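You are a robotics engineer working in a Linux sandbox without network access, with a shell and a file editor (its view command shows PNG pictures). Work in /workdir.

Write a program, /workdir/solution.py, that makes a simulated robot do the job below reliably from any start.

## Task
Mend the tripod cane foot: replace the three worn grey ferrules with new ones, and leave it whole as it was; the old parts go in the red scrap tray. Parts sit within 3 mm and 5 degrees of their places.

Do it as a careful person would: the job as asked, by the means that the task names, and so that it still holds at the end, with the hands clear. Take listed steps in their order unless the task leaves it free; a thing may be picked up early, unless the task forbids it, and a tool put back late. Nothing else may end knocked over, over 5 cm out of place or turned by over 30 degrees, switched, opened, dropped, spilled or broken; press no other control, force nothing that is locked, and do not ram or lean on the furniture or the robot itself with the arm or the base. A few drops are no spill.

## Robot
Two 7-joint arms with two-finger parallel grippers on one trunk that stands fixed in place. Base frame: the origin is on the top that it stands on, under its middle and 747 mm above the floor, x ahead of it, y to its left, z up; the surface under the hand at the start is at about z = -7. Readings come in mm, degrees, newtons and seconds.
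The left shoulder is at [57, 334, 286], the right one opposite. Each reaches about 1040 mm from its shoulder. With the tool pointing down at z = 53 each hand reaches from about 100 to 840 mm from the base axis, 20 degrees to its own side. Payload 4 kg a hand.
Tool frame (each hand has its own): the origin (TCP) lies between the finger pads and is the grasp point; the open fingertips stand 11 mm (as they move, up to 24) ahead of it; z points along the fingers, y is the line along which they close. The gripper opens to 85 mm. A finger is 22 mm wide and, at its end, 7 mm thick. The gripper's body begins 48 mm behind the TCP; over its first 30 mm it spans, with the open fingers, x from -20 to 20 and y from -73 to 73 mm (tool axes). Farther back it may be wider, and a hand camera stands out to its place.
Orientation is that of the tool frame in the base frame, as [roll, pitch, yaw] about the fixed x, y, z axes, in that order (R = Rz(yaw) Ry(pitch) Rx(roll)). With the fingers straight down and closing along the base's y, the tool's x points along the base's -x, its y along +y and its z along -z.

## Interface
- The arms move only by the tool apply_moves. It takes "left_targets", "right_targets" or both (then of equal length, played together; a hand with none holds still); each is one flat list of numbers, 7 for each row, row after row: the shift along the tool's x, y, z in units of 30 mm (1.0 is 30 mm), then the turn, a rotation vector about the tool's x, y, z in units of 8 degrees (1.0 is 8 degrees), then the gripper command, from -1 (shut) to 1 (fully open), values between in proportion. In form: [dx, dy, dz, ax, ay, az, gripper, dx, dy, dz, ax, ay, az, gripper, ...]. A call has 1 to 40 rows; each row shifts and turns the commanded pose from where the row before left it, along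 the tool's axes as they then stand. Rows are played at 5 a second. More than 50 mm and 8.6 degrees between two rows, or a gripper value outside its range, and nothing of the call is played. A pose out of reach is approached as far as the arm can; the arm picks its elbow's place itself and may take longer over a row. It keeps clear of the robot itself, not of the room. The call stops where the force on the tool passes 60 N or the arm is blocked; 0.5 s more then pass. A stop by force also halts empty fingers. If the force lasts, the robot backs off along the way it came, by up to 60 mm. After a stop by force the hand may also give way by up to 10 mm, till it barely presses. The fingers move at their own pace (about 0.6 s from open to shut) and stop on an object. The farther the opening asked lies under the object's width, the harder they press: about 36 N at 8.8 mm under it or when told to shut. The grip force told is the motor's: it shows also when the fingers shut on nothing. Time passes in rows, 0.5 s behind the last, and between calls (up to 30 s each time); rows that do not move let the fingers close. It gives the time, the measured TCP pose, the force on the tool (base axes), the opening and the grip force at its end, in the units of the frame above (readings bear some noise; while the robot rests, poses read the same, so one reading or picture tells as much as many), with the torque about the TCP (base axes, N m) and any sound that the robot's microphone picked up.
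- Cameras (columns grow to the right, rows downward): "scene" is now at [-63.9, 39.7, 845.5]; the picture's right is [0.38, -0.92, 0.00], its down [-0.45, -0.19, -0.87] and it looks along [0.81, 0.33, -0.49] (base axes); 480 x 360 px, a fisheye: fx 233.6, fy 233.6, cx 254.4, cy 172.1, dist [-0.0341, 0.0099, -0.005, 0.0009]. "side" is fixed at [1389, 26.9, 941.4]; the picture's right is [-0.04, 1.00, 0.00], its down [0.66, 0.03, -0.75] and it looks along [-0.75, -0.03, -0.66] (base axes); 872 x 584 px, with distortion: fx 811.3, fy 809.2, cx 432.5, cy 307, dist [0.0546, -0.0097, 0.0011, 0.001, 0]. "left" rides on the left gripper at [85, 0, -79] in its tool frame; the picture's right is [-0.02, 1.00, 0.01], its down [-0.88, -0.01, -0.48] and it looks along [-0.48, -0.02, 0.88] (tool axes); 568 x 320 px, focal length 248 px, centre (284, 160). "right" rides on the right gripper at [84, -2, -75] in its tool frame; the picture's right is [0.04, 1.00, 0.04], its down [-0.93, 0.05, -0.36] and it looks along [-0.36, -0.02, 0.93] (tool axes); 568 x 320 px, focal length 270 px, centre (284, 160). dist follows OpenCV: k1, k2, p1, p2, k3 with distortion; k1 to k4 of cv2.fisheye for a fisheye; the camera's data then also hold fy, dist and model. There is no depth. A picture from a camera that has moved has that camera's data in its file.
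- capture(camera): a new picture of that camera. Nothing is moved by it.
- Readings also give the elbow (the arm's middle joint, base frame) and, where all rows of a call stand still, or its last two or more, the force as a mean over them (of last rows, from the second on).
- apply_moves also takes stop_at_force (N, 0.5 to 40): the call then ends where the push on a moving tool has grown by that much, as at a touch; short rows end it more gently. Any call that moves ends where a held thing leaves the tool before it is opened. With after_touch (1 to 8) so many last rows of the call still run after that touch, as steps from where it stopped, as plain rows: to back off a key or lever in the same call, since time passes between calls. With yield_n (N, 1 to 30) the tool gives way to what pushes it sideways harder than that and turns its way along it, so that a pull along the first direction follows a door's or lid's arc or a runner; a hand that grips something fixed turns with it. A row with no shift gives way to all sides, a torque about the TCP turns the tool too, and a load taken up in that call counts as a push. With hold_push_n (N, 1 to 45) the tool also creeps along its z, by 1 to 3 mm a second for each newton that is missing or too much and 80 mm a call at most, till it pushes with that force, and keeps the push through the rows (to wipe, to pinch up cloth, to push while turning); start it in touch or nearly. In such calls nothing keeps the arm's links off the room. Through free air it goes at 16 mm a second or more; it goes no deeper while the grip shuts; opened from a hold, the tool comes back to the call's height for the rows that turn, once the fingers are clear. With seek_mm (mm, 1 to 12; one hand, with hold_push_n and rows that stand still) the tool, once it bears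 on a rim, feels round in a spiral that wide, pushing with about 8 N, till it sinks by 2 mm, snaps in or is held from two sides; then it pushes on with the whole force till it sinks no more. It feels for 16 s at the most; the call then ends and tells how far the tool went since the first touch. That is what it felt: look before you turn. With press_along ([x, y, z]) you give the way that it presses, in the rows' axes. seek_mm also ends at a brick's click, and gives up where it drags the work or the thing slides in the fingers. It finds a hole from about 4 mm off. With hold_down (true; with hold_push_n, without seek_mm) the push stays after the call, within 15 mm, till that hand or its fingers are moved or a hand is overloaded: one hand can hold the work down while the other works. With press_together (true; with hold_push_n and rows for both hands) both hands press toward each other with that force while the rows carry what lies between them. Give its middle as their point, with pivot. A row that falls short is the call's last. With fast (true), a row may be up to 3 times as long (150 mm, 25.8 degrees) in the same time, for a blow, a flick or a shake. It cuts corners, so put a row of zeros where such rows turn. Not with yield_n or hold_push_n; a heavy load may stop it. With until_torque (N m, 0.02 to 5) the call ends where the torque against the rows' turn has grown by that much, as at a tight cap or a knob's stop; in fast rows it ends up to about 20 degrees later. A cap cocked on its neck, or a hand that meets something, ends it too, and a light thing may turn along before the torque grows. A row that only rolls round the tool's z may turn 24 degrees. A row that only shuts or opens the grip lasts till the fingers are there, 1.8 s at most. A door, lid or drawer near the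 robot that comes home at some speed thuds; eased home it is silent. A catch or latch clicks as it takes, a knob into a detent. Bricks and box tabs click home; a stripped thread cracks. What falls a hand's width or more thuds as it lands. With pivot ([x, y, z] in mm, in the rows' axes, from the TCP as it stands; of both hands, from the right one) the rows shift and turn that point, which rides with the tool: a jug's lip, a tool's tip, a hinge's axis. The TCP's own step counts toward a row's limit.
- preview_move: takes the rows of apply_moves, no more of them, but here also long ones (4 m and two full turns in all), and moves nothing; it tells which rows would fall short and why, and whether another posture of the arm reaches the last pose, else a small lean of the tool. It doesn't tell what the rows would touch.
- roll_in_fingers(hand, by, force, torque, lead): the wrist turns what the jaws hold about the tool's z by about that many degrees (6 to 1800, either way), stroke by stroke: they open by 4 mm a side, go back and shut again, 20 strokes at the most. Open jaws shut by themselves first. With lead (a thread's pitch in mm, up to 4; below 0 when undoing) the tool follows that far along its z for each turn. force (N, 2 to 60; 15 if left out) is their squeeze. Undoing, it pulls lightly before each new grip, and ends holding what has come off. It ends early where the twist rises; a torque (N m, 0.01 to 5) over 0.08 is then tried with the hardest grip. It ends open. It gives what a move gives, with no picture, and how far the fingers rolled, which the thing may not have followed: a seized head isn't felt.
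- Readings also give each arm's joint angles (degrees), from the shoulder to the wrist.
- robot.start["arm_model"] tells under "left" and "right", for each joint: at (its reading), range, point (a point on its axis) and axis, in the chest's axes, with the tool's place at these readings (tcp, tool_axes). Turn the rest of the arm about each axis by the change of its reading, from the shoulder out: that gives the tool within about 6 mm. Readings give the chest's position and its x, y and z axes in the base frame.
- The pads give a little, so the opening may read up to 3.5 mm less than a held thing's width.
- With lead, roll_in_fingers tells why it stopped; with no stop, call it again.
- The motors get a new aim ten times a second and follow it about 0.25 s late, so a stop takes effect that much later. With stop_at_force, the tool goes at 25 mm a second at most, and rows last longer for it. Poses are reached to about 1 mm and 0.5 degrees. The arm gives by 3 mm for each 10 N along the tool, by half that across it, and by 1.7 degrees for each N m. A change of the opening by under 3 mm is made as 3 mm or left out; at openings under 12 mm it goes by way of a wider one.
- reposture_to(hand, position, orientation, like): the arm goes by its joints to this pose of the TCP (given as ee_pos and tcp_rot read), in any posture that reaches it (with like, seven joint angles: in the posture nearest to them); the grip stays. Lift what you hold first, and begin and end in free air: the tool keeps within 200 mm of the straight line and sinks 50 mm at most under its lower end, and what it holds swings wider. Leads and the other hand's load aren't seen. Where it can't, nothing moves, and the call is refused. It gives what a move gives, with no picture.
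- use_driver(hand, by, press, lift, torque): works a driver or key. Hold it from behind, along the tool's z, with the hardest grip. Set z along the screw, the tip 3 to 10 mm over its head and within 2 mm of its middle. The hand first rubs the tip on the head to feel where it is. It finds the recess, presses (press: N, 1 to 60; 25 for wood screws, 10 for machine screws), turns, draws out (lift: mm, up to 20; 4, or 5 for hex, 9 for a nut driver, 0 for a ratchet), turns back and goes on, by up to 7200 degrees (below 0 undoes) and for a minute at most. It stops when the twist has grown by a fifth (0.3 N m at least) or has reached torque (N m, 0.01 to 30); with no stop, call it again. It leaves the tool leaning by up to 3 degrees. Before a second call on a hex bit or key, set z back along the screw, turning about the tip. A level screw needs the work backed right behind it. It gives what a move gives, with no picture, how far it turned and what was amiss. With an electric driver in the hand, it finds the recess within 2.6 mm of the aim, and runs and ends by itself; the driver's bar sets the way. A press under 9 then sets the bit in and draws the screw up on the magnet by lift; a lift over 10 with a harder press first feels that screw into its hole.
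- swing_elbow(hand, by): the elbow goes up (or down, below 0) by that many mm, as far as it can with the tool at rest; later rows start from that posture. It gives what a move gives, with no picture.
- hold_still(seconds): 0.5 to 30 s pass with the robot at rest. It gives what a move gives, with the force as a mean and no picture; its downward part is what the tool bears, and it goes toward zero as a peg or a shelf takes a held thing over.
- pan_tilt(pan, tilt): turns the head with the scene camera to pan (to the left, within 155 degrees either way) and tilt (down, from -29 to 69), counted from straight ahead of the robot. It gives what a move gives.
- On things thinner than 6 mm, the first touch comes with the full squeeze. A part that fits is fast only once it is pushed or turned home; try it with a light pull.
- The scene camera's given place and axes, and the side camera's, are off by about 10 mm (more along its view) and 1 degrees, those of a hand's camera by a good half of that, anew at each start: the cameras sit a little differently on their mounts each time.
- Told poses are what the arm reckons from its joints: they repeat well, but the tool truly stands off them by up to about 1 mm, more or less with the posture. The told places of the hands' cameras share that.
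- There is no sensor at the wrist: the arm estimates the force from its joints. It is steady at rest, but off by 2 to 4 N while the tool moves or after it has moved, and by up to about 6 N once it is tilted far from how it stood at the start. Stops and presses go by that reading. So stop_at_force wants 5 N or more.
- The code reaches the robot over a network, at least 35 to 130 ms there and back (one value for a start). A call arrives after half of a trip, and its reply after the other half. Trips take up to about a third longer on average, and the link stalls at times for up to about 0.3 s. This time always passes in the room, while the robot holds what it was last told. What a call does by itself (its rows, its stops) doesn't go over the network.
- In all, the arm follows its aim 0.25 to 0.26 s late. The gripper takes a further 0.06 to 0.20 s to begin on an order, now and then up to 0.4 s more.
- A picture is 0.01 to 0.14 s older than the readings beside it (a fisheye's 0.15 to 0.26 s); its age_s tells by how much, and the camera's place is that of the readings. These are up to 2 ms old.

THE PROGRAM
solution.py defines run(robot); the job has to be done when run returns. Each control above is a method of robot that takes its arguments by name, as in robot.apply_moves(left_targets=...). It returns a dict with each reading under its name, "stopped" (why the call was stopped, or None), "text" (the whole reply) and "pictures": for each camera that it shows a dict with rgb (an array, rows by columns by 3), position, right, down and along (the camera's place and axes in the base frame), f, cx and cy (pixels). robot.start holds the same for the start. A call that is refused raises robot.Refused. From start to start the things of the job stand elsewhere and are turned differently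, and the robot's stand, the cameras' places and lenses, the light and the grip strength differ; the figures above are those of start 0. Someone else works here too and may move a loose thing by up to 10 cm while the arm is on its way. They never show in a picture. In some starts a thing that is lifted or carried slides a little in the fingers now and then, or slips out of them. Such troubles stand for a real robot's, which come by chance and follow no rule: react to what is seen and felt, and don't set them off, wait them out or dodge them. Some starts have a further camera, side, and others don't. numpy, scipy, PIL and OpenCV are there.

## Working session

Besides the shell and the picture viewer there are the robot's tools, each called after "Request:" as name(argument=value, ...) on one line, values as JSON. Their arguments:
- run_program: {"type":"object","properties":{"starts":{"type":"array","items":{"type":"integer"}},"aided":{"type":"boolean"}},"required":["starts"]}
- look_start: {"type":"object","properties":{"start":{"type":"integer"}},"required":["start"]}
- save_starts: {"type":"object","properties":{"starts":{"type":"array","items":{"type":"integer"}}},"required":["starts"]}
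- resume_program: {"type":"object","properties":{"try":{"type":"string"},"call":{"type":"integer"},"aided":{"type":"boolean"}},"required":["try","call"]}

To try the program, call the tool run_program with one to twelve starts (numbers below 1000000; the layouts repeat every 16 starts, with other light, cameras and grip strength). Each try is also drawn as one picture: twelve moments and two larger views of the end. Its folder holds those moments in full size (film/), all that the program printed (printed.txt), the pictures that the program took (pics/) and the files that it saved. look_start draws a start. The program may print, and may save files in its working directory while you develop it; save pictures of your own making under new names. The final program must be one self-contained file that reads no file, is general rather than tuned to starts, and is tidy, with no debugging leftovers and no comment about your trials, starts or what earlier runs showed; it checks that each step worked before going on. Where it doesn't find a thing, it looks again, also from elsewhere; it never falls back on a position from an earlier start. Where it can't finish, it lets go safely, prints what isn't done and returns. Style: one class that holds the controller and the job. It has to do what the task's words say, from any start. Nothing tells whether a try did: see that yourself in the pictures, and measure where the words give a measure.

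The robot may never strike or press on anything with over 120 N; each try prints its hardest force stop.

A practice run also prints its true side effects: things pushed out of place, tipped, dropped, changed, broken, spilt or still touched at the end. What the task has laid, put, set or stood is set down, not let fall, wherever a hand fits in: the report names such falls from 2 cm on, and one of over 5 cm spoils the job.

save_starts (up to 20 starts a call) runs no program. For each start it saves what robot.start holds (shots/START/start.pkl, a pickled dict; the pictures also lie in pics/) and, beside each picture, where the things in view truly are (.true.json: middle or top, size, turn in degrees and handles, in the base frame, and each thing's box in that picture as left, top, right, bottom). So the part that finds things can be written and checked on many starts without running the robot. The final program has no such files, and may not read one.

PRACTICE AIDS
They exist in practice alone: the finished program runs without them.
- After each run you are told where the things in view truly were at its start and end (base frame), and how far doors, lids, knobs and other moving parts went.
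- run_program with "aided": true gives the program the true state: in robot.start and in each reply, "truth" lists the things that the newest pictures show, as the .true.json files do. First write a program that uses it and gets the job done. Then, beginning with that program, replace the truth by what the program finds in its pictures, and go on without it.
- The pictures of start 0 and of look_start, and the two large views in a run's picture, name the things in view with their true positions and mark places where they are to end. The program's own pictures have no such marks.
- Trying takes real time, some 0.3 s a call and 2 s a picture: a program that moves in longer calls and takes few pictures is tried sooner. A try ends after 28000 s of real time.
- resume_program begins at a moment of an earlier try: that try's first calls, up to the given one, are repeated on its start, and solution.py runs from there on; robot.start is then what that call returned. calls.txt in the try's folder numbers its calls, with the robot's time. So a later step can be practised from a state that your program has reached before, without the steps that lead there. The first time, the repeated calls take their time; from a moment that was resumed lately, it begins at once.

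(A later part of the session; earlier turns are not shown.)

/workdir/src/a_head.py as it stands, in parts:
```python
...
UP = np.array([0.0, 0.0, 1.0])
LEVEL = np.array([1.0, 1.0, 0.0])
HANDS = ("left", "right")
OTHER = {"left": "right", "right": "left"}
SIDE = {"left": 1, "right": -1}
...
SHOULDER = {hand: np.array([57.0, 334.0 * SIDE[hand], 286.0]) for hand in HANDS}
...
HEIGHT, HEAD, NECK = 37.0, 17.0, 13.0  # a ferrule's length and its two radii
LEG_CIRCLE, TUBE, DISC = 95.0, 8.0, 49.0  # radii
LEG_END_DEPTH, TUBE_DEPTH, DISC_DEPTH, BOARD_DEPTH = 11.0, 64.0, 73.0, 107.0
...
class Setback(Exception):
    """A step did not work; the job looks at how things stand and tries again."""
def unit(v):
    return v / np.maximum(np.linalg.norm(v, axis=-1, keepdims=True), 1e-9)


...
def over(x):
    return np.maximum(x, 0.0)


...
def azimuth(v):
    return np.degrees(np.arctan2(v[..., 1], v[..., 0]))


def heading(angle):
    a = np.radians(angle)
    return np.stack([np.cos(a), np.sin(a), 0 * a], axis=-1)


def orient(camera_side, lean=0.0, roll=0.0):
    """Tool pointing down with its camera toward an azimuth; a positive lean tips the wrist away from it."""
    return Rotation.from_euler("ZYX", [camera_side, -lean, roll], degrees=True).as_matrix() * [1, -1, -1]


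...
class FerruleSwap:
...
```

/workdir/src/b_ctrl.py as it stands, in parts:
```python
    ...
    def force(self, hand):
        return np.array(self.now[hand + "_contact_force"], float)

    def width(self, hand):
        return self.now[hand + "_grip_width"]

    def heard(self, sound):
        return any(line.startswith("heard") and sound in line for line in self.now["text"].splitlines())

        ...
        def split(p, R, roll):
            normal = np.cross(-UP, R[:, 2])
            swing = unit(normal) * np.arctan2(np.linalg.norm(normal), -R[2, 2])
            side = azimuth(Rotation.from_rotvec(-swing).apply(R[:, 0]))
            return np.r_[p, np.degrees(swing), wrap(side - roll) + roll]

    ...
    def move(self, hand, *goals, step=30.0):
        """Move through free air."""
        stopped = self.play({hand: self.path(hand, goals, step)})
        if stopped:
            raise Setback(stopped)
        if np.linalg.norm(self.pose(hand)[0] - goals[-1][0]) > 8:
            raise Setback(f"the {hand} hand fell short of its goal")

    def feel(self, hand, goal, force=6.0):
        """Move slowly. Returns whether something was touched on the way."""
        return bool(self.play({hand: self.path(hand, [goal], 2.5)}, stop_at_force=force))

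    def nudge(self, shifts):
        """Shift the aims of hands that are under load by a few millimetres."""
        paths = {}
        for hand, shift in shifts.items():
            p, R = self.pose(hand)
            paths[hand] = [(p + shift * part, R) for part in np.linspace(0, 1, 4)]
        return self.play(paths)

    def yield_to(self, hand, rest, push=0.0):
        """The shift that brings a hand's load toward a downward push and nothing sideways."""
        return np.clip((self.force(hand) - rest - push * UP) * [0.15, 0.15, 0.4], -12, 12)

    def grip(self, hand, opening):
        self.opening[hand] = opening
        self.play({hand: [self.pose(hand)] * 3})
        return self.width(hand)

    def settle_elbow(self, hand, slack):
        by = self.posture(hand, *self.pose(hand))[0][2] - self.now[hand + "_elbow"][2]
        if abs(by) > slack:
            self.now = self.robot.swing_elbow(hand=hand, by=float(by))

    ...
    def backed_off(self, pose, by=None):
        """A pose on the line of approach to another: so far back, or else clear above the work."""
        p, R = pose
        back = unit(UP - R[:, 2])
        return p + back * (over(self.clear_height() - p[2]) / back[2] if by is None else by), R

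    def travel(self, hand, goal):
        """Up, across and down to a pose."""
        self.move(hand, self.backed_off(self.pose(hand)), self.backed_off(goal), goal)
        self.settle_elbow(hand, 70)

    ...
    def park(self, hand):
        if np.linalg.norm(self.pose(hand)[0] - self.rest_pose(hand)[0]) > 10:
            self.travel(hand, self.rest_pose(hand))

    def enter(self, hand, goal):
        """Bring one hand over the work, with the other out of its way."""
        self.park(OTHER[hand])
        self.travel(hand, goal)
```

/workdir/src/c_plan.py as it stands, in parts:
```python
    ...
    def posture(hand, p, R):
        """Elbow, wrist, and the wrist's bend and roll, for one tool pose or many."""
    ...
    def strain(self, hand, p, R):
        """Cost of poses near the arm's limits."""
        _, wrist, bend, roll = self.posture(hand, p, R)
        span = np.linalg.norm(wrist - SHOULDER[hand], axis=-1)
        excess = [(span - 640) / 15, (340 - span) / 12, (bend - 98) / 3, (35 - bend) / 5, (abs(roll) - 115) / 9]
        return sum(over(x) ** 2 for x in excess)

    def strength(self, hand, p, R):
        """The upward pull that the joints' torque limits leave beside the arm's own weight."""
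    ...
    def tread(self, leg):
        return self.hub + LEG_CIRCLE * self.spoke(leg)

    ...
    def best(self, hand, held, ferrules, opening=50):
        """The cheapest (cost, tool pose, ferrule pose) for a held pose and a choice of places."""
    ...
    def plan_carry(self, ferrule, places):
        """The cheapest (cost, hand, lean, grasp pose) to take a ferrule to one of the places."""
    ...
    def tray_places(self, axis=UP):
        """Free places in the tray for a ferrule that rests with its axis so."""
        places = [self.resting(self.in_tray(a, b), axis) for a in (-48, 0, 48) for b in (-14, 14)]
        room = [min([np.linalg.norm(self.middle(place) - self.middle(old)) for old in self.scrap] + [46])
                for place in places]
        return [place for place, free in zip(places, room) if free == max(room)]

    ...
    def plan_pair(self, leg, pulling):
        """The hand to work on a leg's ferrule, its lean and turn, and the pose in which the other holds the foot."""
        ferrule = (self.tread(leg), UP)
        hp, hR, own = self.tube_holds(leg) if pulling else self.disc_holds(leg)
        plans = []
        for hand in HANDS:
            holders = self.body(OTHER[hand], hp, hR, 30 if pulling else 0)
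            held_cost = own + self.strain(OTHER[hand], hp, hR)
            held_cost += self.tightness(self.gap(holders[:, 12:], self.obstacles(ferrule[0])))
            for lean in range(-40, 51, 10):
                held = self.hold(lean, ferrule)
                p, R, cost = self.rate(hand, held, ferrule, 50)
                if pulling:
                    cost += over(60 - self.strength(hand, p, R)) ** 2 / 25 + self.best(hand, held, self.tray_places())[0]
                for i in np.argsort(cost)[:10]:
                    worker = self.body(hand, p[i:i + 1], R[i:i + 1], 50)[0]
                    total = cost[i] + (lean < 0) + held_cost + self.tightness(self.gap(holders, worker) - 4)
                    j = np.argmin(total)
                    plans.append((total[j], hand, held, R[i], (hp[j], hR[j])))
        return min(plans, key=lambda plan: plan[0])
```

```bash
cd /workdir/src && cat > d_aid.py <<'E'
    # aided perception (development only)
    def mount(self, hand):
        pic = self.robot.start["pictures"][hand]
        p = np.array(self.robot.start[hand + "_ee_pos"]); R = Rotation.from_euler("xyz", self.robot.start[hand + "_tcp_rot"], degrees=True).as_matrix()
        return R.T @ (pic["position"] - p), R.T @ np.array([pic["right"], pic["down"], pic["along"]]).T

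    def view_pose(self, hand, point, distance, R):
        place, axes = self.mount(hand)
        return point - R @ (place + distance * axes @ unit(np.array([0, -0.22, 1]))), R

    def look(self, hand, point, distance, turn=0.0, lean=20.0):
        side = azimuth(point - SHOULDER[hand]) - 15 * SIDE[hand]
        poses = [self.view_pose(hand, point, distance, orient(side + turn * (1 - more / 50), lean + more)) for more in range(0, 31, 5)]
        self.enter(hand, poses[int(np.argmin([self.strain(hand, *pose) + 2 * i for i, pose in enumerate(poses)]))])
        return self.see(hand)

    def see(self, hand):
        o = self.robot.capture(camera=hand)
        pic = dict(o["pictures"][hand]); pic["truth"] = o.get("truth"); pic["hand"] = hand
        return pic

    def true_ferrules(self, pics, kind):
        out = {}
        for pic in pics:
            for t in pic["truth"]:
                if t["name"].startswith(kind) and "ferrule" in t["name"]:
                    out[tuple(t["centre"])] = (np.array(t["centre"]) + 18.6 * UP, UP)
        return list(out.values())

    def refind(self, pics, ferrule, kind):
        near = [f for f in self.true_ferrules(pics, kind) if np.linalg.norm(f[0] - ferrule[0]) < 15]
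        return near[0] if near else None

    def in_hand(self, hand, kind):
        p, R = self.pose(hand)
        f = self.refind([self.see(hand)], (p + R @ self.held[hand][0], UP), kind)
        if f is None:
            self.held[hand] = None
            raise Setback("the ferrule is not in the fingers")
        self.held[hand] = R.T @ (f[0] - p), self.held[hand][1]

    def survey(self):
        for hand in HANDS:
            self.park(hand)
        pics = [self.look(hand, np.array([520.0, 150.0 * SIDE[hand], 0]), 440) for hand in HANDS]
        W = np.array([f[0] for f in self.true_ferrules(pics, "worn")])
        self.hub = W.mean(0); self.yaw = azimuth(W[np.argmin(W[:, 0])] - self.hub)
        for hand in HANDS[::-1]:
            for turn, lean, distance in ((-70, 20, 290), (0, 15, 250), (0, 50, 250), (70, 20, 290)):
                pics.append(self.look(hand, self.hub, distance, turn, lean))
        pics += [self.look("left", self.hub + [x, 170, -BOARD_DEPTH], 380) for x in (-100, 100)]
        self.spares = self.true_ferrules(pics, "new")
        self.find_tray(pics[1])

    def find_tray(self, pic):
        t = [t for t in pic["truth"] if t["name"] == "scrap"][0]
        self.tray = (np.array(t["top"]), t["yaw"] + 90)

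    def locate_foot(self, pic):
        F = [f[0] for f in self.true_ferrules([pic], "") if abs(f[0][2] - self.hub[2]) < 6]
        pairs = [(leg, f) for leg in range(3) for f in F if np.linalg.norm(f - self.tread(leg)) < 40]
        if len(pairs) < 2:
            raise Setback("foot not seen")
        x = optimize.least_squares(lambda x: np.concatenate([(x[:2] + LEG_CIRCLE * heading(x[2] + 120 * leg)[:2] - f[:2]) for leg, f in pairs]), np.r_[self.hub[:2], self.yaw]).x
        self.hub = np.r_[x[:2], self.hub[2]]; self.yaw = x[2]

    def take_stock(self):
        pics = [self.look("left", self.hub + [x, 120, -BOARD_DEPTH], 420) for x in (-100, 100)]
        self.spares = [f for f in self.true_ferrules(pics, "new") if f[0][2] < self.hub[2] - 40]
        self.locate_foot(self.look("left", self.hub, 270))
        self.look("right", self.hub, 300)

E
cat > e_job.py <<'E'
    # ------------------------------------------------------------------ the job

    def aim_at(self, hand, ferrule, held, R, kind):
        """Close in on a ferrule, looking on the way, until it is between the open fingers."""
        self.opening[hand] = 50
        for back in (None, 45):
            pose = self.backed_off((ferrule[0] - R @ held[0], R), back)
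            if back is None:
                self.travel(hand, pose)
            else:
                self.move(hand, pose)
            ferrule = self.refind([self.see(hand)], ferrule, kind)
            if ferrule is None:
                raise Setback(f"a {kind} ferrule is not where it was")
        grasp = ferrule[0] - R @ held[0], R
        self.move(hand, self.backed_off(grasp, 35))
        if self.feel(hand, grasp, 8):
            raise Setback(f"the fingers met something beside a {kind} ferrule")
        self.move(hand, grasp)

    def let_go(self, hand, opening=50):
        self.grip(hand, opening)
        self.held[hand] = None
        self.move(hand, self.backed_off(self.pose(hand), 40), step=15)

    def unload(self, rest):
        """Ease the hands until they bear no more than they did at rest."""
        for _ in range(7):
            if all(np.linalg.norm(self.force(hand) - rest[hand]) < 5 for hand in rest):
                break
            self.nudge({hand: self.yield_to(hand, rest[hand]) for hand in rest})

    def pull_off(self, leg):
        """One hand holds the leg, the other draws its ferrule off. Returns that hand."""
        _, hand, held, R, hold = self.plan_pair(leg, pulling=True)
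        helper = OTHER[hand]
        self.opening[helper] = 34
        self.enter(helper, self.backed_off(hold, 30))
        if self.feel(helper, hold, 8):
            raise Setback("the fingers met something beside the leg")
        self.move(helper, hold)
        rest = {helper: self.force(helper)}
        if abs(self.grip(helper, 0) - 2 * TUBE) > 3:
            raise Setback("the leg is not between the fingers")
        self.aim_at(hand, (self.tread(leg), UP), held, R, "worn")
        self.settle_elbow(hand, 15)
        free = self.force(hand)
        if abs(self.grip(hand, 0) - 2 * HEAD) > 4:
            raise Setback("the worn ferrule is not between the fingers")
        start, anchor = self.pose(hand)[0], self.pose(helper)[0]
        for _ in range(16):
            lift = self.yield_to(hand, free) * LEVEL + 3.5 * UP
            stopped = self.nudge({hand: lift, helper: anchor - self.pose(helper)[0] - 2.5 * UP})
            risen = (self.pose(hand)[0] - start - self.pose(helper)[0] + anchor)[2]
            if stopped or self.heard("pop") or risen > 12 or (free - self.force(hand))[2] > 54:
                break
        if not (self.heard("pop") or risen > 12) or self.width(hand) < 2 * NECK - 4:
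            self.unload({**rest, hand: free})
            raise Setback("the worn ferrule did not come off")
        self.wears[leg], self.held[hand] = "bare", held
        self.unload(rest)
        self.move(hand, (self.pose(hand)[0] * LEVEL + (start[2] + 45) * UP, R), step=8)
        self.move(hand, self.backed_off(self.pose(hand), 50))
        self.let_go(helper, 34)
        self.park(helper)
        return hand

    def set_down(self, hand, places):
        cost, pose, place = self.best(hand, self.held[hand], places)
        self.enter(hand, self.backed_off(pose, 60))
        self.see(hand)
        self.move(hand, (pose[0] + 12 * UP, pose[1]), step=15)
        self.feel(hand, (pose[0] - 8 * UP, pose[1]), 5)
        self.let_go(hand, 46)
        return place

    def discard(self, hand):
        self.find_tray(self.look(hand, self.tray[0], 330, lean=25))
        self.scrap.append(self.set_down(hand, self.tray_places()))
        self.see(hand)

    def slide_on(self, leg):
        plans = [self.plan_carry(spare, [(self.tread(leg), UP)]) for spare in self.spares]
        i = int(np.argmin([plan[0] for plan in plans]))
        _, hand, lean, (_, R) = plans[i]
        held = self.hold(lean, self.spares[i])
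        self.park(OTHER[hand])
        self.aim_at(hand, self.spares[i], held, R, "new")
        self.grip(hand, 30.5)
        self.held[hand] = held
        self.spares.pop(i)
        self.see(hand)
        self.move(hand, (self.pose(hand)[0] + 10 * UP, R), self.backed_off(self.pose(hand), 60), step=15)
        self.in_hand(hand, "new")
        R = self.best(hand, held, [(self.tread(leg), UP)])[1][1]
        self.travel(hand, self.view_pose(hand, self.hub, 270, R))
        self.locate_foot(self.see(hand))
        self.travel(hand, self.view_pose(hand, self.tread(leg), 170, R))
        self.see(hand)
        for _ in range(2):
            self.move(hand, (self.tread(leg) + 34 * UP - R @ self.held[hand][0], R), step=15)
            self.in_hand(hand, "new")
        self.move(hand, (self.tread(leg) + 30 * UP - R @ self.held[hand][0], R))
        for h in (22, 14, 1):
            self.feel(hand, (self.tread(leg) + h * UP - R @ self.held[hand][0], R))
        if self.width(hand) < 2 * HEAD - 1.2:
            raise Setback("the new ferrule missed the leg")
        self.wears[leg] = "loose"
        self.let_go(hand)

    def press_home(self, leg):
        """One hand keeps the foot from tipping, the other pushes the ferrule home and tries it with a pull."""
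        _, hand, held, R, hold = self.plan_pair(leg, pulling=False)
        helper = OTHER[hand]
        self.opening[helper] = 0
        self.enter(helper, (hold[0] + 12 * UP, hold[1]))
        rest = {helper: self.force(helper)}
        if not self.feel(helper, (hold[0] - 10 * UP, hold[1])):
            raise Setback("the foot's disc was not felt")
        self.nudge({helper: self.yield_to(helper, rest[helper], 20)})
        self.aim_at(hand, (self.tread(leg), UP), held, R, "new")
        rest[hand] = self.force(hand)
        if self.grip(hand, 0) < 2 * HEAD - 3:
            raise Setback("the new ferrule is not on the leg")
        home = False
        for _ in range(16):
            push = (self.force(hand) - rest[hand])[2]
            if home or push > 50:
                break
            if self.nudge({hand: self.yield_to(hand, rest[hand]) * LEVEL - 3.5 * UP,
                           helper: self.yield_to(helper, rest[helper], max(20, 10 + 0.7 * push))}):
                break
            home = self.heard("snap")
        for _ in range(4):
            self.nudge({hand: self.yield_to(hand, rest[hand], -4), helper: self.yield_to(helper, rest[helper], 25)})
        self.unload(rest)
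        self.let_go(hand)
        self.park(hand)
        self.move(helper, self.backed_off(self.pose(helper)))
        self.wears[leg] = "fast"
        self.locate_foot(self.look(helper, self.hub, 270))

    def run(self):
        self.survey()
        for _ in range(3):
            try:
                for leg in range(3):
                    if self.wears[leg] == "worn":
                        self.discard(self.pull_off(leg))
                    if self.wears[leg] == "bare":
                        self.slide_on(leg)
                    if self.wears[leg] == "loose":
                        self.press_home(leg)
                break
            except Setback as e:
                print("SETBACK", e)
                for hand in HANDS:
                    self.see(hand)
                    self.let_go(hand)
                for hand in HANDS:
                    self.park(hand)
                self.take_stock()
                if "where it was" not in str(e):
                    break
        for hand in HANDS:
            self.park(hand)


def run(robot):
    FerruleSwap(robot).run()
E
cat > z_dev.py <<'E'


# ---- development wrapper: logs calls and pictures
import pickle, sys, time, traceback
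class Spy:
    def __init__(s, robot):
        s.r = robot; s.start = robot.start; s.Refused = robot.Refused; s.log = open("log.txt", "w"); s.n = 0; s.job = None; s.caps = []
    def where(s):
        f = sys._getframe(2); names = []
        while f:
            if f.f_code.co_name not in ("run", "play", "call", "<module>") and "self" in f.f_locals and f.f_locals["self"] is s.job and f.f_code.co_name[0] != "<": names.append(f.f_code.co_name)
            f = f.f_back
        return "/".join(names[::-1])
    def __getattr__(s, name):
        def call(**kw):
            w = s.where(); s.n += 1
            try:
                o = getattr(s.r, name)(**kw)
            except s.Refused as e:
                print(s.n, w, "REFUSED", e, file=s.log, flush=True); raise
            j = s.job
            if name == "capture":
                h = kw["camera"]; pic = dict(o["pictures"][h]); pic["rgb"] = cv2.imencode(".png", pic["rgb"])[1]
                pickle.dump(dict(n=s.n, where=w, hand=h, pic=pic, truth=o.get("truth"), now={k: v for k, v in j.now.items() if k not in ("pictures", "truth", "arm_model")},
                                 state={k: v for k, v in vars(j).items() if k not in ("robot", "now")}), open(f"cap_{s.n:03d}.pkl", "wb"))
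                tr = [(t["name"][0], *map(int, t["centre"]), t["tilt"]) for t in o.get("truth") or [] if "ferrule" in t["name"] and (t["centre"][2] > 40 or t["tilt"] > 3)]
                print(s.n, w, h, tr or "", file=s.log, flush=True)
                return o
            hands = [h for h in HANDS if h + "_targets" in kw or kw.get("hand") == h]
            extra = [l for l in o["text"].split("\n") if not l.startswith(("left_", "right_", "clock", "chest", "head ")) and "joints allow" not in l]
            r = lambda v, d=0: " ".join(f"{x:.{d}f}" for x in v)
            print(s.n, f"t{o['clock']:.0f}", w, " | ".join(f"{h[0]} p {r(o[h+'_ee_pos'],1)} r {r(o[h+'_tcp_rot'])} F {r(o[h+'_contact_force'])} w {o[h+'_grip_width']} {o[h+'_gripper_force']:.0f}"
                  + (f" q {r(o[h+'_joint angles'])} de {o[h+'_elbow'][2]-j.posture(h, np.array(o[h+'_ee_pos']), Rotation.from_euler('xyz', o[h+'_tcp_rot'], degrees=True).as_matrix())[0][2]:.0f}" if "travel" in w or "elbow" in w else "") for h in hands), o["stopped"] or "", extra or "", file=s.log, flush=True)
            return o
        return call
def run(robot):
    spy = Spy(robot); job = FerruleSwap(spy); spy.job = job; t = time.process_time()
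    import builtins
    globals()["print"] = lambda *a, **k: builtins.print(*a, **k) if "file" in k else (builtins.print(spy.n, *a), builtins.print("####", *a, file=spy.log, flush=True))
    job.run()
    print("end", job.wears, "cpu", round(time.process_time() - t))
E
cat a_head.py b_ctrl.py c_plan.py d_aid.py e_job.py z_dev.py > ../solution.py; python -c "import ast;ast.parse(open('/workdir/solution.py').read())"
```

```text
(no output)
```

Request:
run_program(starts=[14], aided=true)

```text
start 14: the program ran to its end; ended at 522 s after 322 calls; force stops 0; side effects: none; picture: runs/013_start14/film.png
truly, at the start (base frame, mm): new black ferrule middle [672.0, 157.0, 22.0], turned -28.0 degrees; new black ferrule middle [563.0, 81.0, 22.0], turned 160.0 degrees; new black ferrule middle [416.0, 32.0, 22.0], turned -126.0 degrees; worn grey ferrule middle [586.0, -142.0, 92.0], turned 85.0 degrees; worn grey ferrule middle [601.0, 22.0, 92.0], turned 85.0 degrees; worn grey ferrule middle [452.0, -47.0, 92.0], turned 85.0 degrees; scrap top [515.0, -234.0, 8.0], turned -108.0 degrees; tripod cane foot middle [523.0, -54.0, 53.0], turned 85.0 degrees; cane repair board middle [547.0, -56.0, 14.0], turned 85.0 degrees; red scrap tray middle [515.0, -234.0, 19.0], turned -108.0 degrees; blue shorts middle [578.0, 383.0, 26.0], its own corners (two of the hem, then the upper outer ends) [[628.0, 370.0, -5.0], [632.0, 489.0, -5.0], [526.0, 512.0, -1.0], [487.0, 366.0, -3.0]], the middle of its top edge [567.0, 463.0, -5.0], 19% lying open; muscle stimulator middle [289.0, -398.0, 52.0], turned -5.0 degrees; suction unit middle [548.0, -422.0, 52.0], turned -5.0 degrees
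truly, at the end (base frame, mm): new black ferrule middle [608.0, 17.0, 92.0], turned -28.0 degrees; new black ferrule middle [579.0, -144.0, 92.0], turned 163.0 degrees; new black ferrule middle [454.0, -38.0, 92.0], turned -125.0 degrees; worn grey ferrule middle [465.0, -232.0, 26.0], turned -176.0 degrees; worn grey ferrule middle [556.0, -262.0, 26.0], turned 109.0 degrees; worn grey ferrule middle [512.0, -245.0, 26.0], turned 53.0 degrees; scrap top [515.0, -234.0, 8.0], turned -108.0 degrees; suction unit middle [548.0, -422.0, 52.0], turned -5.0 degrees; blue shorts middle [578.0, 383.0, 26.0], its own corners (two of the hem, then the upper outer ends) [[628.0, 370.0, -5.0], [632.0, 489.0, -5.0], [526.0, 512.0, -1.0], [487.0, 366.0, -3.0]], the middle of its top edge [567.0, 463.0, -5.0], 19% lying open; muscle stimulator middle [289.0, -398.0, 52.0], turned -5.0 degrees; red scrap tray middle [515.0, -234.0, 19.0], turned -108.0 degrees; electrotherapy board middle [410.0, -500.0, -1.0], turned -5.0 degrees; yellow lead middle [406.0, -539.0, 6.0]; black lead middle [392.0, -547.0, 8.0]; green lead middle [409.0, -568.0, 9.0]; green plug middle [621.0, -530.0, 11.0], turned -85.0 degrees
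322 end ['fast', 'fast', 'fast'] cpu 4
```

View /workdir/runs/013_start14/film.png

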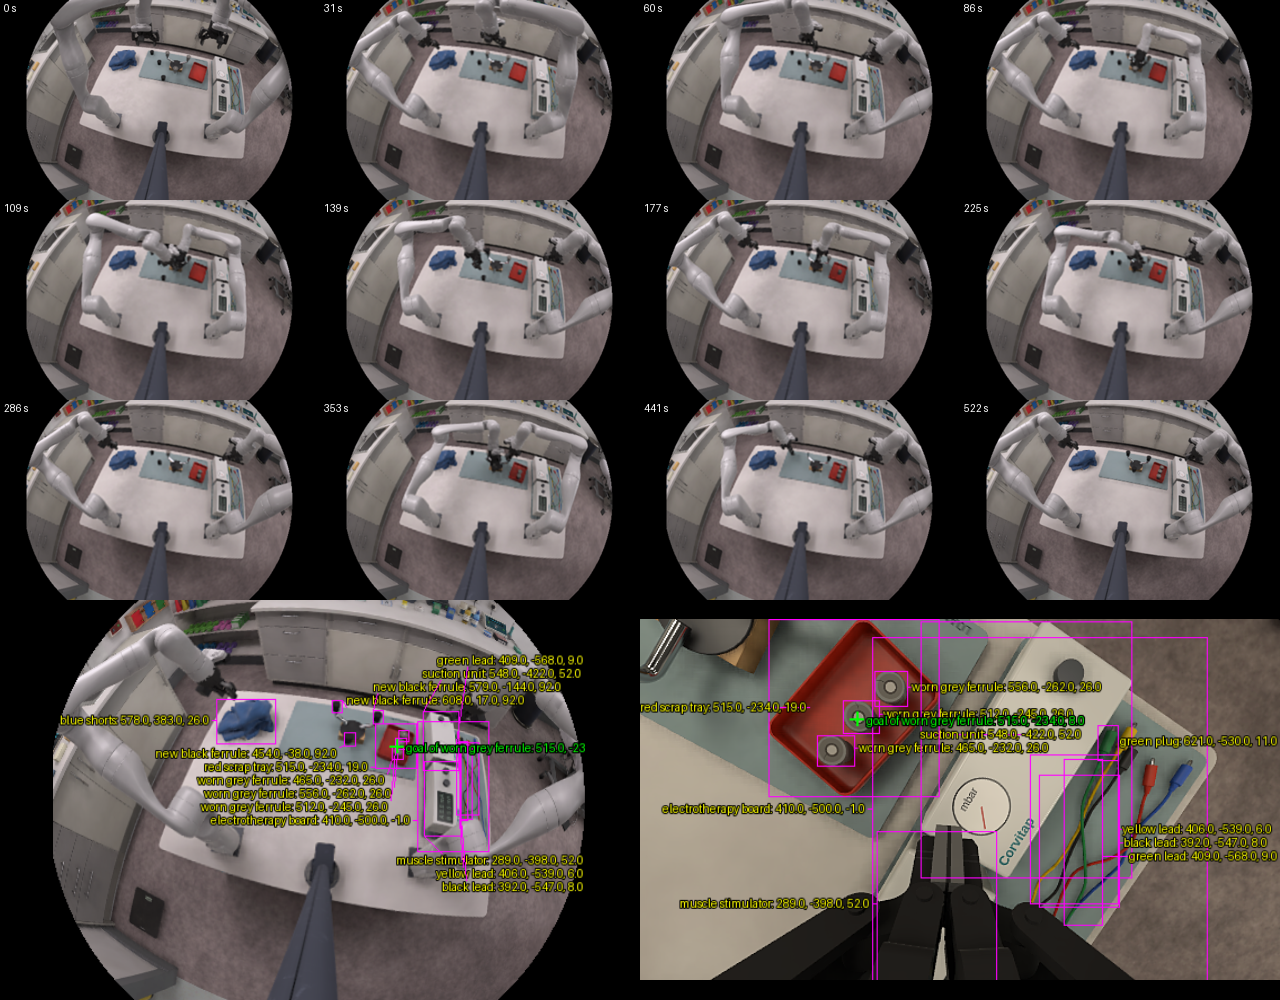

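```bash
cd /workdir; sed -n 28,128p runs/013_start14/log.txt | cut -c1-210
```

```text
28 survey/look/see left [('w', 586, -142, 92, 0), ('w', 601, 22, 92, 0), ('w', 452, -47, 92, 0)]
29 t66 survey/look/enter/travel/move l p 444.4 -73.8 288.9 r -180 -25 9 F -1 1 -3 w 85.2 0 q 25 44 -68 77 64 89 -101 de 51  
30 survey/look/see left [('w', 586, -142, 92, 0), ('w', 601, 22, 92, 0), ('w', 452, -47, 92, 0)]
31 t69 survey/look/enter/travel/move l p 374.0 182.9 280.2 r 180 -20 -44 F 0 2 -2 w 85.2 0 q -43 53 -122 119 57 80 -44 de -48  
32 survey/look/see left [('w', 586, -142, 92, 0), ('w', 601, 22, 92, 0), ('w', 452, -47, 92, 0)]
33 t72 survey/look/enter/travel/move l p 566.2 171.4 280.0 r -180 -20 -36 F -2 0 -2 w 85.2 0 q -30 59 -102 90 69 84 -31 de -52  
34 survey/look/see left [('w', 586, -142, 92, 0), ('w', 601, 22, 92, 0), ('w', 452, -47, 92, 0)]
35 t75 pull_off/enter/park/travel/move l p 468.6 369.8 269.7 r 180 -20 -20 F -0 -0 -1 w 85.2 0 q -65 61 -116 111 65 85 -36 de -82  
36 t76 pull_off/enter/park/travel/settle_elbow l p 468.8 369.8 269.8 r 180 -20 -20 F -1 1 -1 w 85.2 0 q -72 47 -104 110 54 68 -25 de -1  
37 t80 pull_off/enter/travel/move r p 502.4 -58.2 92.4 r -170 34 -5 F 2 -0 1 w 33.5 0 q -2 74 -62 57 28 90 -52 de 16  
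38 t84 pull_off/feel r p 494.1 -54.5 64.0 r -170 34 -5 F -0 -0 -0 w 33.5 0  
39 t84 pull_off/move r p 494.1 -54.5 64.0 r -170 34 -5 F -0 -0 -0 w 33.5 0  
40 t86 pull_off/grip r p 493.8 -51.6 63.6 r -170 34 -4 F 3 3 1 w 15.9 87  
41 t90 pull_off/aim_at/travel/move l p 442.9 -30.0 174.9 r 180 -30 -60 F 1 1 -2 w 50.4 0 q -10 50 -78 112 77 43 -44 de 45  
42 pull_off/aim_at/see left [('w', 581, -145, 92, 0), ('w', 606, 17, 92, 0), ('w', 453, -42, 92, 0)]
43 t91 pull_off/aim_at/move l p 446.0 -29.7 150.1 r -180 -30 -60 F 1 -0 -1 w 50.4 0  
44 pull_off/aim_at/see left [('w', 581, -145, 92, 0), ('w', 606, 17, 92, 0), ('w', 453, -42, 92, 0)]
45 t92 pull_off/aim_at/move l p 448.4 -33.3 141.5 r 180 -30 -60 F 2 1 -1 w 50.4 0  
46 t96 pull_off/aim_at/feel l p 452.5 -40.0 106.3 r -180 -30 -60 F -1 -1 -0 w 50.4 0  
47 t97 pull_off/aim_at/move l p 452.6 -41.1 107.3 r 180 -30 -60 F -1 -1 -1 w 50.4 0  
48 t98 pull_off/settle_elbow l p 451.8 -41.5 107.1 r 180 -30 -60 F -1 -1 -2 w 50.4 0 q -7 63 -78 114 95 48 -54 de 8  
49 t99 pull_off/grip l p 452.1 -41.0 107.3 r 180 -30 -60 F -1 0 -1 w 33.5 87  
50 t100 pull_off/nudge l p 452.5 -40.8 107.8 r 180 -30 -60 F 1 -1 -9 w 33.5 87 | r p 493.7 -51.5 63.8 r -169 34 -4 F 0 3 4 w 15.9 87  
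51 t102 pull_off/nudge l p 452.4 -40.7 108.9 r 180 -30 -60 F 1 -1 -18 w 33.5 87 | r p 493.0 -51.4 64.9 r -169 34 -4 F 0 2 11 w 15.9 86  
52 t103 pull_off/nudge l p 453.2 -40.6 110.0 r 179 -30 -60 F 1 0 -23 w 33.5 86 | r p 493.5 -51.3 65.4 r -169 34 -4 F -1 1 18 w 15.9 87  
53 t104 pull_off/nudge l p 454.0 -40.2 109.9 r 179 -30 -59 F 3 -2 -29 w 33.5 87 | r p 494.3 -50.9 65.5 r -169 34 -4 F -1 1 26 w 15.9 86  
54 t106 pull_off/nudge l p 454.2 -40.2 110.1 r 179 -30 -59 F 2 -1 -35 w 33.5 87 | r p 494.4 -50.9 65.5 r -168 34 -4 F -1 1 34 w 15.9 87  
55 t107 pull_off/nudge l p 455.2 -39.4 110.9 r 179 -30 -59 F 3 -2 -41 w 33.5 87 | r p 494.7 -50.6 65.9 r -168 35 -4 F -3 0 42 w 15.9 87  
56 t109 pull_off/nudge l p 453.9 -40.2 130.4 r -180 -30 -60 F -0 1 -1 w 33.5 87 | r p 494.6 -51.3 59.5 r -168 34 -3 F 2 3 44 w 15.9 87  ['heard: pop']
57 t110 pull_off/unload/nudge r p 494.5 -51.2 59.5 r -168 34 -3 F 3 5 23 w 15.9 86  
58 t111 pull_off/unload/nudge r p 494.3 -51.1 59.5 r -169 34 -4 F 6 7 6 w 15.9 87  
59 t112 pull_off/unload/nudge r p 494.3 -51.0 59.6 r -169 34 -4 F 4 5 3 w 15.9 87  
60 t114 pull_off/unload/nudge r p 494.3 -50.8 59.7 r -169 34 -4 F 3 3 1 w 15.9 87  
61 t116 pull_off/move l p 454.5 -41.6 153.5 r 180 -30 -60 F -2 4 -4 w 33.5 87  
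62 t117 pull_off/move l p 447.4 -29.1 202.3 r -180 -30 -60 F -1 2 -4 w 33.5 87  
63 t119 pull_off/let_go/grip r p 494.3 -50.6 59.9 r -169 34 -4 F 2 0 0 w 34.0 0  
64 t120 pull_off/let_go/move r p 505.2 -57.3 98.8 r -170 34 -5 F 0 -1 -1 w 34.0 0  
65 t124 pull_off/park/travel/move r p 468.5 -370.1 270.0 r 180 -20 20 F 0 1 1 w 34.0 0 q -74 40 -99 110 46 61 -18 de 34  
66 t125 discard/look/enter/travel/move l p 468.9 -131.8 226.4 r 180 -25 -66 F 0 1 -0 w 33.5 87 q 6 59 -86 85 69 66 -25 de -11  
67 discard/look/see left [('w', 579, -146, 92, 0), ('w', 607, 16, 92, 0), ('w', 468, -131, 211, 8)]
68 t128 discard/set_down/enter/travel/move l p 510.0 -230.3 99.0 r -180 -30 -90 F 0 -0 -1 w 33.5 87 q 15 80 -86 67 74 60 10 de -55  
69 discard/set_down/see left [('w', 579, -146, 92, 0), ('w', 607, 16, 92, 0), ('w', 510, -231, 84, 3)]
70 t130 discard/set_down/move l p 510.9 -245.0 54.2 r -180 -30 -90 F -0 2 -0 w 33.5 86  
71 t132 discard/set_down/feel l p 511.7 -245.4 41.8 r -180 -30 -90 F 0 2 1 w 33.5 87 stopped in row 9 (left hand): the force on the tool changed by as much as was asked; the commanded pose now lies on the row's
72 t134 discard/set_down/let_go/grip l p 511.6 -245.5 41.7 r -180 -30 -90 F 0 2 -0 w 46.4 1  
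73 t135 discard/set_down/let_go/move l p 511.5 -234.9 80.0 r -180 -30 -90 F 0 2 -1 w 46.4 0  
74 discard/see left [('w', 579, -146, 92, 0), ('w', 607, 16, 92, 0)]
75 t139 slide_on/aim_at/travel/move l p 417.1 58.6 175.0 r -180 -20 -90 F -0 -0 -3 w 50.4 0 q -21 66 -97 108 64 69 2 de -58  
76 slide_on/aim_at/see left [('w', 579, -146, 92, 0), ('w', 607, 16, 92, 0)]
77 t141 slide_on/aim_at/move l p 417.1 40.2 81.9 r 180 -20 -90 F -2 1 -2 w 50.4 0  
78 slide_on/aim_at/see left [('w', 579, -146, 92, 0), ('w', 607, 16, 92, 0)]
79 t142 slide_on/aim_at/move l p 416.7 38.8 72.4 r 180 -20 -90 F -2 -1 -2 w 50.4 0  
80 t146 slide_on/aim_at/feel l p 417.0 32.9 36.9 r -180 -20 -90 F -0 -0 0 w 50.4 0  
81 t146 slide_on/aim_at/move l p 417.1 32.9 38.5 r 180 -20 -90 F -0 0 -0 w 50.4 0  
82 t148 slide_on/grip l p 417.2 32.8 38.3 r 180 -20 -90 F -0 1 0 w 31.2 2  
83 slide_on/see left [('w', 579, -146, 92, 0), ('w', 607, 16, 92, 0)]
84 t150 slide_on/move l p 416.8 43.5 97.2 r 180 -20 -90 F 0 0 -2 w 31.2 2  
85 slide_on/in_hand/see left [('n', 417, 42, 81, 0), ('w', 579, -146, 92, 0), ('w', 607, 16, 92, 0)]
86 t152 slide_on/travel/move l p 545.0 28.8 277.5 r -180 -20 -90 F -1 1 -1 w 31.2 2 q -11 63 -98 71 58 87 23 de -56  
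87 slide_on/see left [('n', 545, 28, 261, 0), ('w', 579, -146, 92, 0), ('w', 607, 16, 92, 0)]
88 t155 slide_on/travel/move l p 451.1 34.3 178.6 r -180 -20 -90 F 1 1 0 w 31.2 2 q -17 66 -95 100 64 71 6 de -57  
89 slide_on/see left [('n', 451, 33, 163, 0), ('w', 579, -146, 92, 0), ('w', 607, 16, 92, 0)]
90 t157 slide_on/move l p 452.5 -38.5 141.6 r 180 -20 -90 F -1 1 -2 w 32.8 11  
91 slide_on/in_hand/see left [('n', 452, -40, 126, 1), ('w', 579, -146, 92, 0), ('w', 607, 16, 92, 0)]
92 t158 slide_on/move l p 453.6 -39.8 141.7 r 180 -20 -90 F -1 0 -3 w 33.5 17  
93 slide_on/in_hand/see left [('n', 453, -41, 126, 0), ('w', 579, -146, 92, 0), ('w', 607, 16, 92, 0)]
94 t159 slide_on/move l p 453.4 -39.7 137.6 r 180 -20 -90 F 0 0 -1 w 33.5 17  
95 t160 slide_on/feel l p 452.9 -39.5 129.5 r -180 -20 -90 F 1 -1 -1 w 33.5 17  
96 t162 slide_on/feel l p 453.3 -39.8 121.8 r 180 -20 -90 F 0 -0 -2 w 33.5 18  
97 t163 slide_on/feel l p 453.5 -39.3 109.4 r 180 -20 -90 F 0 -1 -1 w 33.5 17  
98 t165 slide_on/let_go/grip l p 453.5 -39.3 109.4 r 180 -20 -90 F 0 -0 -1 w 50.4 0  
99 t166 slide_on/let_go/move l p 453.2 -31.9 149.0 r 180 -20 -90 F -1 -0 -2 w 50.4 0  
100 t170 press_home/enter/park/travel/move l p 470.6 370.0 269.5 r 180 -20 -20 F 0 0 -2 w 50.4 0 q -70 51 -107 110 57 72 -27 de -20  
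101 t175 press_home/enter/travel/move r p 572.8 -56.0 74.7 r -180 -10 90 F 0 -0 2 w 0.0 69 q -8 71 -76 79 64 71 24 de -12  
102 t177 press_home/feel r p 573.0 -55.4 63.4 r -180 -10 90 F -0 0 2 w 0.0 76 stopped in row 8 (right hand): the force on the tool changed by as much as was asked; the commanded pose now lies on the row's line,
103 t178 press_home/nudge r p 573.0 -55.3 63.2 r -180 -10 90 F -4 -2 16 w 0.0 77  
104 t182 press_home/aim_at/travel/move l p 448.8 -35.4 175.0 r -180 -10 -60 F 0 1 -1 w 50.4 0 q 3 58 -80 90 62 74 -28 de 7  
105 press_home/aim_at/see left [('n', 453, -40, 93, 0), ('w', 579, -146, 92, 0), ('w', 607, 15, 92, 0)]
106 t183 press_home/aim_at/move l p 450.9 -36.2 153.8 r -180 -10 -60 F -0 -1 -1 w 50.4 0  
107 press_home/aim_at/see left [('n', 453, -40, 93, 0), ('w', 579, -146, 92, 0), ('w', 607, 15, 92, 0)]
108 t184 press_home/aim_at/move l p 451.3 -36.4 143.6 r -180 -10 -60 F 0 -0 -2 w 50.4 0  
109 t188 press_home/aim_at/feel l p 453.1 -39.4 109.1 r -180 -10 -60 F -0 2 -1 w 50.4 0  
110 t188 press_home/aim_at/move l p 453.0 -39.2 108.2 r 180 -10 -60 F -0 2 -1 w 50.4 0  
111 t190 press_home/grip l p 453.0 -39.2 108.6 r 180 -10 -60 F -1 2 -1 w 34.0 87  
112 t191 press_home/nudge l p 453.2 -39.4 108.6 r -180 -10 -60 F -1 3 4 w 34.0 86 | r p 573.7 -55.4 63.2 r 180 -10 90 F -3 -2 18 w 0.0 76  
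113 t192 press_home/nudge l p 453.2 -39.7 108.5 r -180 -10 -60 F -0 4 10 w 34.0 86 | r p 573.6 -55.4 63.2 r 180 -10 90 F -2 -2 20 w 0.0 77  
114 t194 press_home/nudge l p 453.3 -40.0 108.4 r -180 -10 -60 F -1 5 16 w 34.0 87 | r p 573.6 -55.4 63.2 r 180 -10 90 F -2 -1 21 w 0.0 77  
115 t195 press_home/nudge l p 453.3 -40.0 108.4 r -180 -10 -60 F -2 6 21 w 34.0 86 | r p 573.6 -55.4 63.2 r 180 -10 90 F -3 -1 23 w 0.0 76  
116 t196 press_home/nudge l p 453.3 -40.0 108.3 r -180 -10 -60 F -2 6 28 w 34.0 87 | r p 573.5 -55.4 63.2 r 179 -10 90 F -1 -1 24 w 0.0 76  
117 t197 press_home/nudge l p 453.4 -40.1 108.2 r -180 -11 -60 F -4 8 33 w 34.0 87 | r p 573.5 -55.4 63.1 r 179 -10 90 F -3 -2 29 w 0.0 77  
118 t199 press_home/nudge l p 453.4 -39.7 107.5 r -180 -11 -60 F -2 7 38 w 34.0 87 | r p 573.5 -55.3 63.1 r 179 -10 90 F -2 -2 34 w 0.0 76  ['heard: snap']
119 t200 press_home/nudge l p 453.4 -39.7 107.5 r -180 -11 -60 F 2 -1 16 w 34.0 87 | r p 573.5 -55.3 63.1 r 179 -10 90 F -1 -1 29 w 0.0 76  
120 t201 press_home/nudge l p 453.5 -39.7 107.5 r -180 -11 -60 F 2 -2 2 w 34.0 87 | r p 573.5 -55.3 63.1 r 179 -10 90 F -0 -1 27 w 0.0 76  
121 t202 press_home/nudge l p 453.4 -38.8 107.6 r -180 -11 -60 F 2 -1 -1 w 34.0 86 | r p 573.4 -55.2 63.1 r 179 -10 90 F -0 -0 27 w 0.0 77  
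122 t204 press_home/nudge l p 453.4 -38.2 107.5 r -180 -10 -60 F 2 0 -1 w 34.0 86 | r p 573.4 -55.1 63.1 r 179 -10 90 F -1 -1 30 w 0.0 77  
123 t205 press_home/unload/nudge l p 453.0 -37.8 107.8 r -180 -10 -60 F 2 0 -2 w 34.0 87 | r p 572.1 -56.0 63.4 r 180 -10 90 F 3 3 11 w 0.0 76  
124 t206 press_home/unload/nudge l p 453.4 -37.7 108.2 r -180 -10 -60 F 1 2 -1 w 34.0 86 | r p 571.1 -56.7 63.4 r 180 -10 90 F 2 1 4 w 0.0 76  
125 t208 press_home/let_go/grip l p 453.0 -38.2 109.9 r -180 -10 -60 F -1 2 -2 w 50.0 0  
126 t209 press_home/let_go/move l p 451.6 -35.5 150.1 r -180 -10 -60 F -0 0 -2 w 50.4 0  
127 t213 press_home/park/travel/move l p 469.3 369.8 270.7 r -180 -20 -20 F 1 0 -2 w 50.4 0 q -70 50 -107 110 56 71 -28 de -17  
128 t214 press_home/move r p 569.8 -67.4 175.0 r 180 -10 90 F 0 -0 0 w 0.0 68  
```

```bash
cd /workdir/src && sed -i 's/from_euler("ZYX", \[camera_side, -lean, roll\]/from_euler("ZXY", [camera_side, roll, -lean]/' a_head.py && python - <<'E'
s=open('c_plan.py').read()
s=s.replace("cost += over(60 - self.strength(hand, p, R)) ** 2 / 25 + self.best(hand, held, self.tray_places())[0]","cost += over(62 - self.strength(hand, p, R)) ** 2 / 15\n                    cost += self.best(hand, held, self.tray_places())[0] / 2")
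open('c_plan.py','w').write(s)
E
cat a_head.py b_ctrl.py c_plan.py d_aid.py e_job.py z_dev.py > ../solution.py; grep -E "pull_off/(nudge|grip)" ../runs/013_start14/log.txt | sed -n '10,40p' | cut -c1-170
```

```text
135 t231 pull_off/grip l p 562.4 -104.2 62.8 r 180 -42 -71 F 3 1 2 w 15.9 87  
144 t243 pull_off/grip r p 575.9 -147.3 108.2 r 180 -30 45 F 1 -1 2 w 33.2 87  
145 t244 pull_off/nudge l p 562.4 -103.3 63.0 r 180 -42 -71 F 2 2 5 w 15.9 86 | r p 575.6 -147.4 108.7 r 180 -30 45 F 0 0 -5 w 33.2 87  
146 t245 pull_off/nudge l p 562.6 -103.8 64.1 r 180 -43 -71 F 1 4 10 w 15.9 87 | r p 575.8 -147.6 110.2 r 179 -30 45 F -1 -1 -14 w 33.2 87  
147 t246 pull_off/nudge l p 562.5 -103.7 64.6 r 180 -43 -71 F -0 6 15 w 15.9 86 | r p 575.4 -147.1 110.8 r 179 -30 45 F 1 2 -21 w 33.2 87  
148 t248 pull_off/nudge l p 562.9 -103.5 64.7 r 180 -43 -71 F -0 6 22 w 15.9 87 | r p 575.5 -146.9 111.1 r 179 -29 45 F 1 3 -26 w 33.2 87  
149 t249 pull_off/nudge l p 562.8 -103.4 64.8 r -180 -44 -71 F -2 7 28 w 15.9 86 | r p 575.4 -146.9 111.4 r 179 -29 45 F 3 4 -33 w 33.2 87  
150 t250 pull_off/nudge l p 563.2 -103.1 60.4 r -180 -44 -71 F -3 6 29 w 15.9 86 | r p 576.4 -146.7 130.8 r 180 -30 45 F 3 0 3 w 33.2 87  ['heard: pop']
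232 t381 pull_off/grip r p 581.6 -16.4 61.2 r -180 -50 48 F 3 -1 3 w 15.9 86  
241 t394 pull_off/grip l p 607.2 17.4 106.6 r -180 -40 -46 F 2 3 1 w 33.2 87  
242 t395 pull_off/nudge l p 607.0 17.2 107.4 r -180 -40 -46 F 1 2 -8 w 33.2 86 | r p 581.7 -16.6 61.6 r 180 -50 49 F -1 -3 8 w 15.9 86  
243 t397 pull_off/nudge l p 607.0 16.4 108.5 r -179 -40 -46 F -1 3 -16 w 33.2 87 | r p 582.4 -17.0 62.9 r 180 -50 49 F -2 -5 14 w 15.9 87  
244 t398 pull_off/nudge l p 607.2 16.4 108.6 r -179 -40 -46 F -2 2 -23 w 33.2 88 | r p 582.6 -17.0 62.9 r 180 -50 49 F -2 -7 20 w 15.9 86  
245 t399 pull_off/nudge l p 607.2 16.5 108.6 r -179 -40 -46 F -1 1 -28 w 33.2 87 | r p 582.5 -17.0 62.8 r 179 -51 49 F -2 -7 26 w 15.9 87  
246 t400 pull_off/nudge l p 607.4 17.0 109.1 r -179 -40 -46 F -1 0 -35 w 33.2 87 | r p 582.4 -16.5 62.7 r 179 -51 50 F -3 -10 33 w 15.9 86  
247 t402 pull_off/nudge l p 605.5 16.0 128.4 r -180 -41 -45 F 2 -0 3 w 33.2 87 | r p 583.8 -15.6 57.2 r 179 -51 50 F 0 -8 32 w 15.9 87  ['heard: pop']
```

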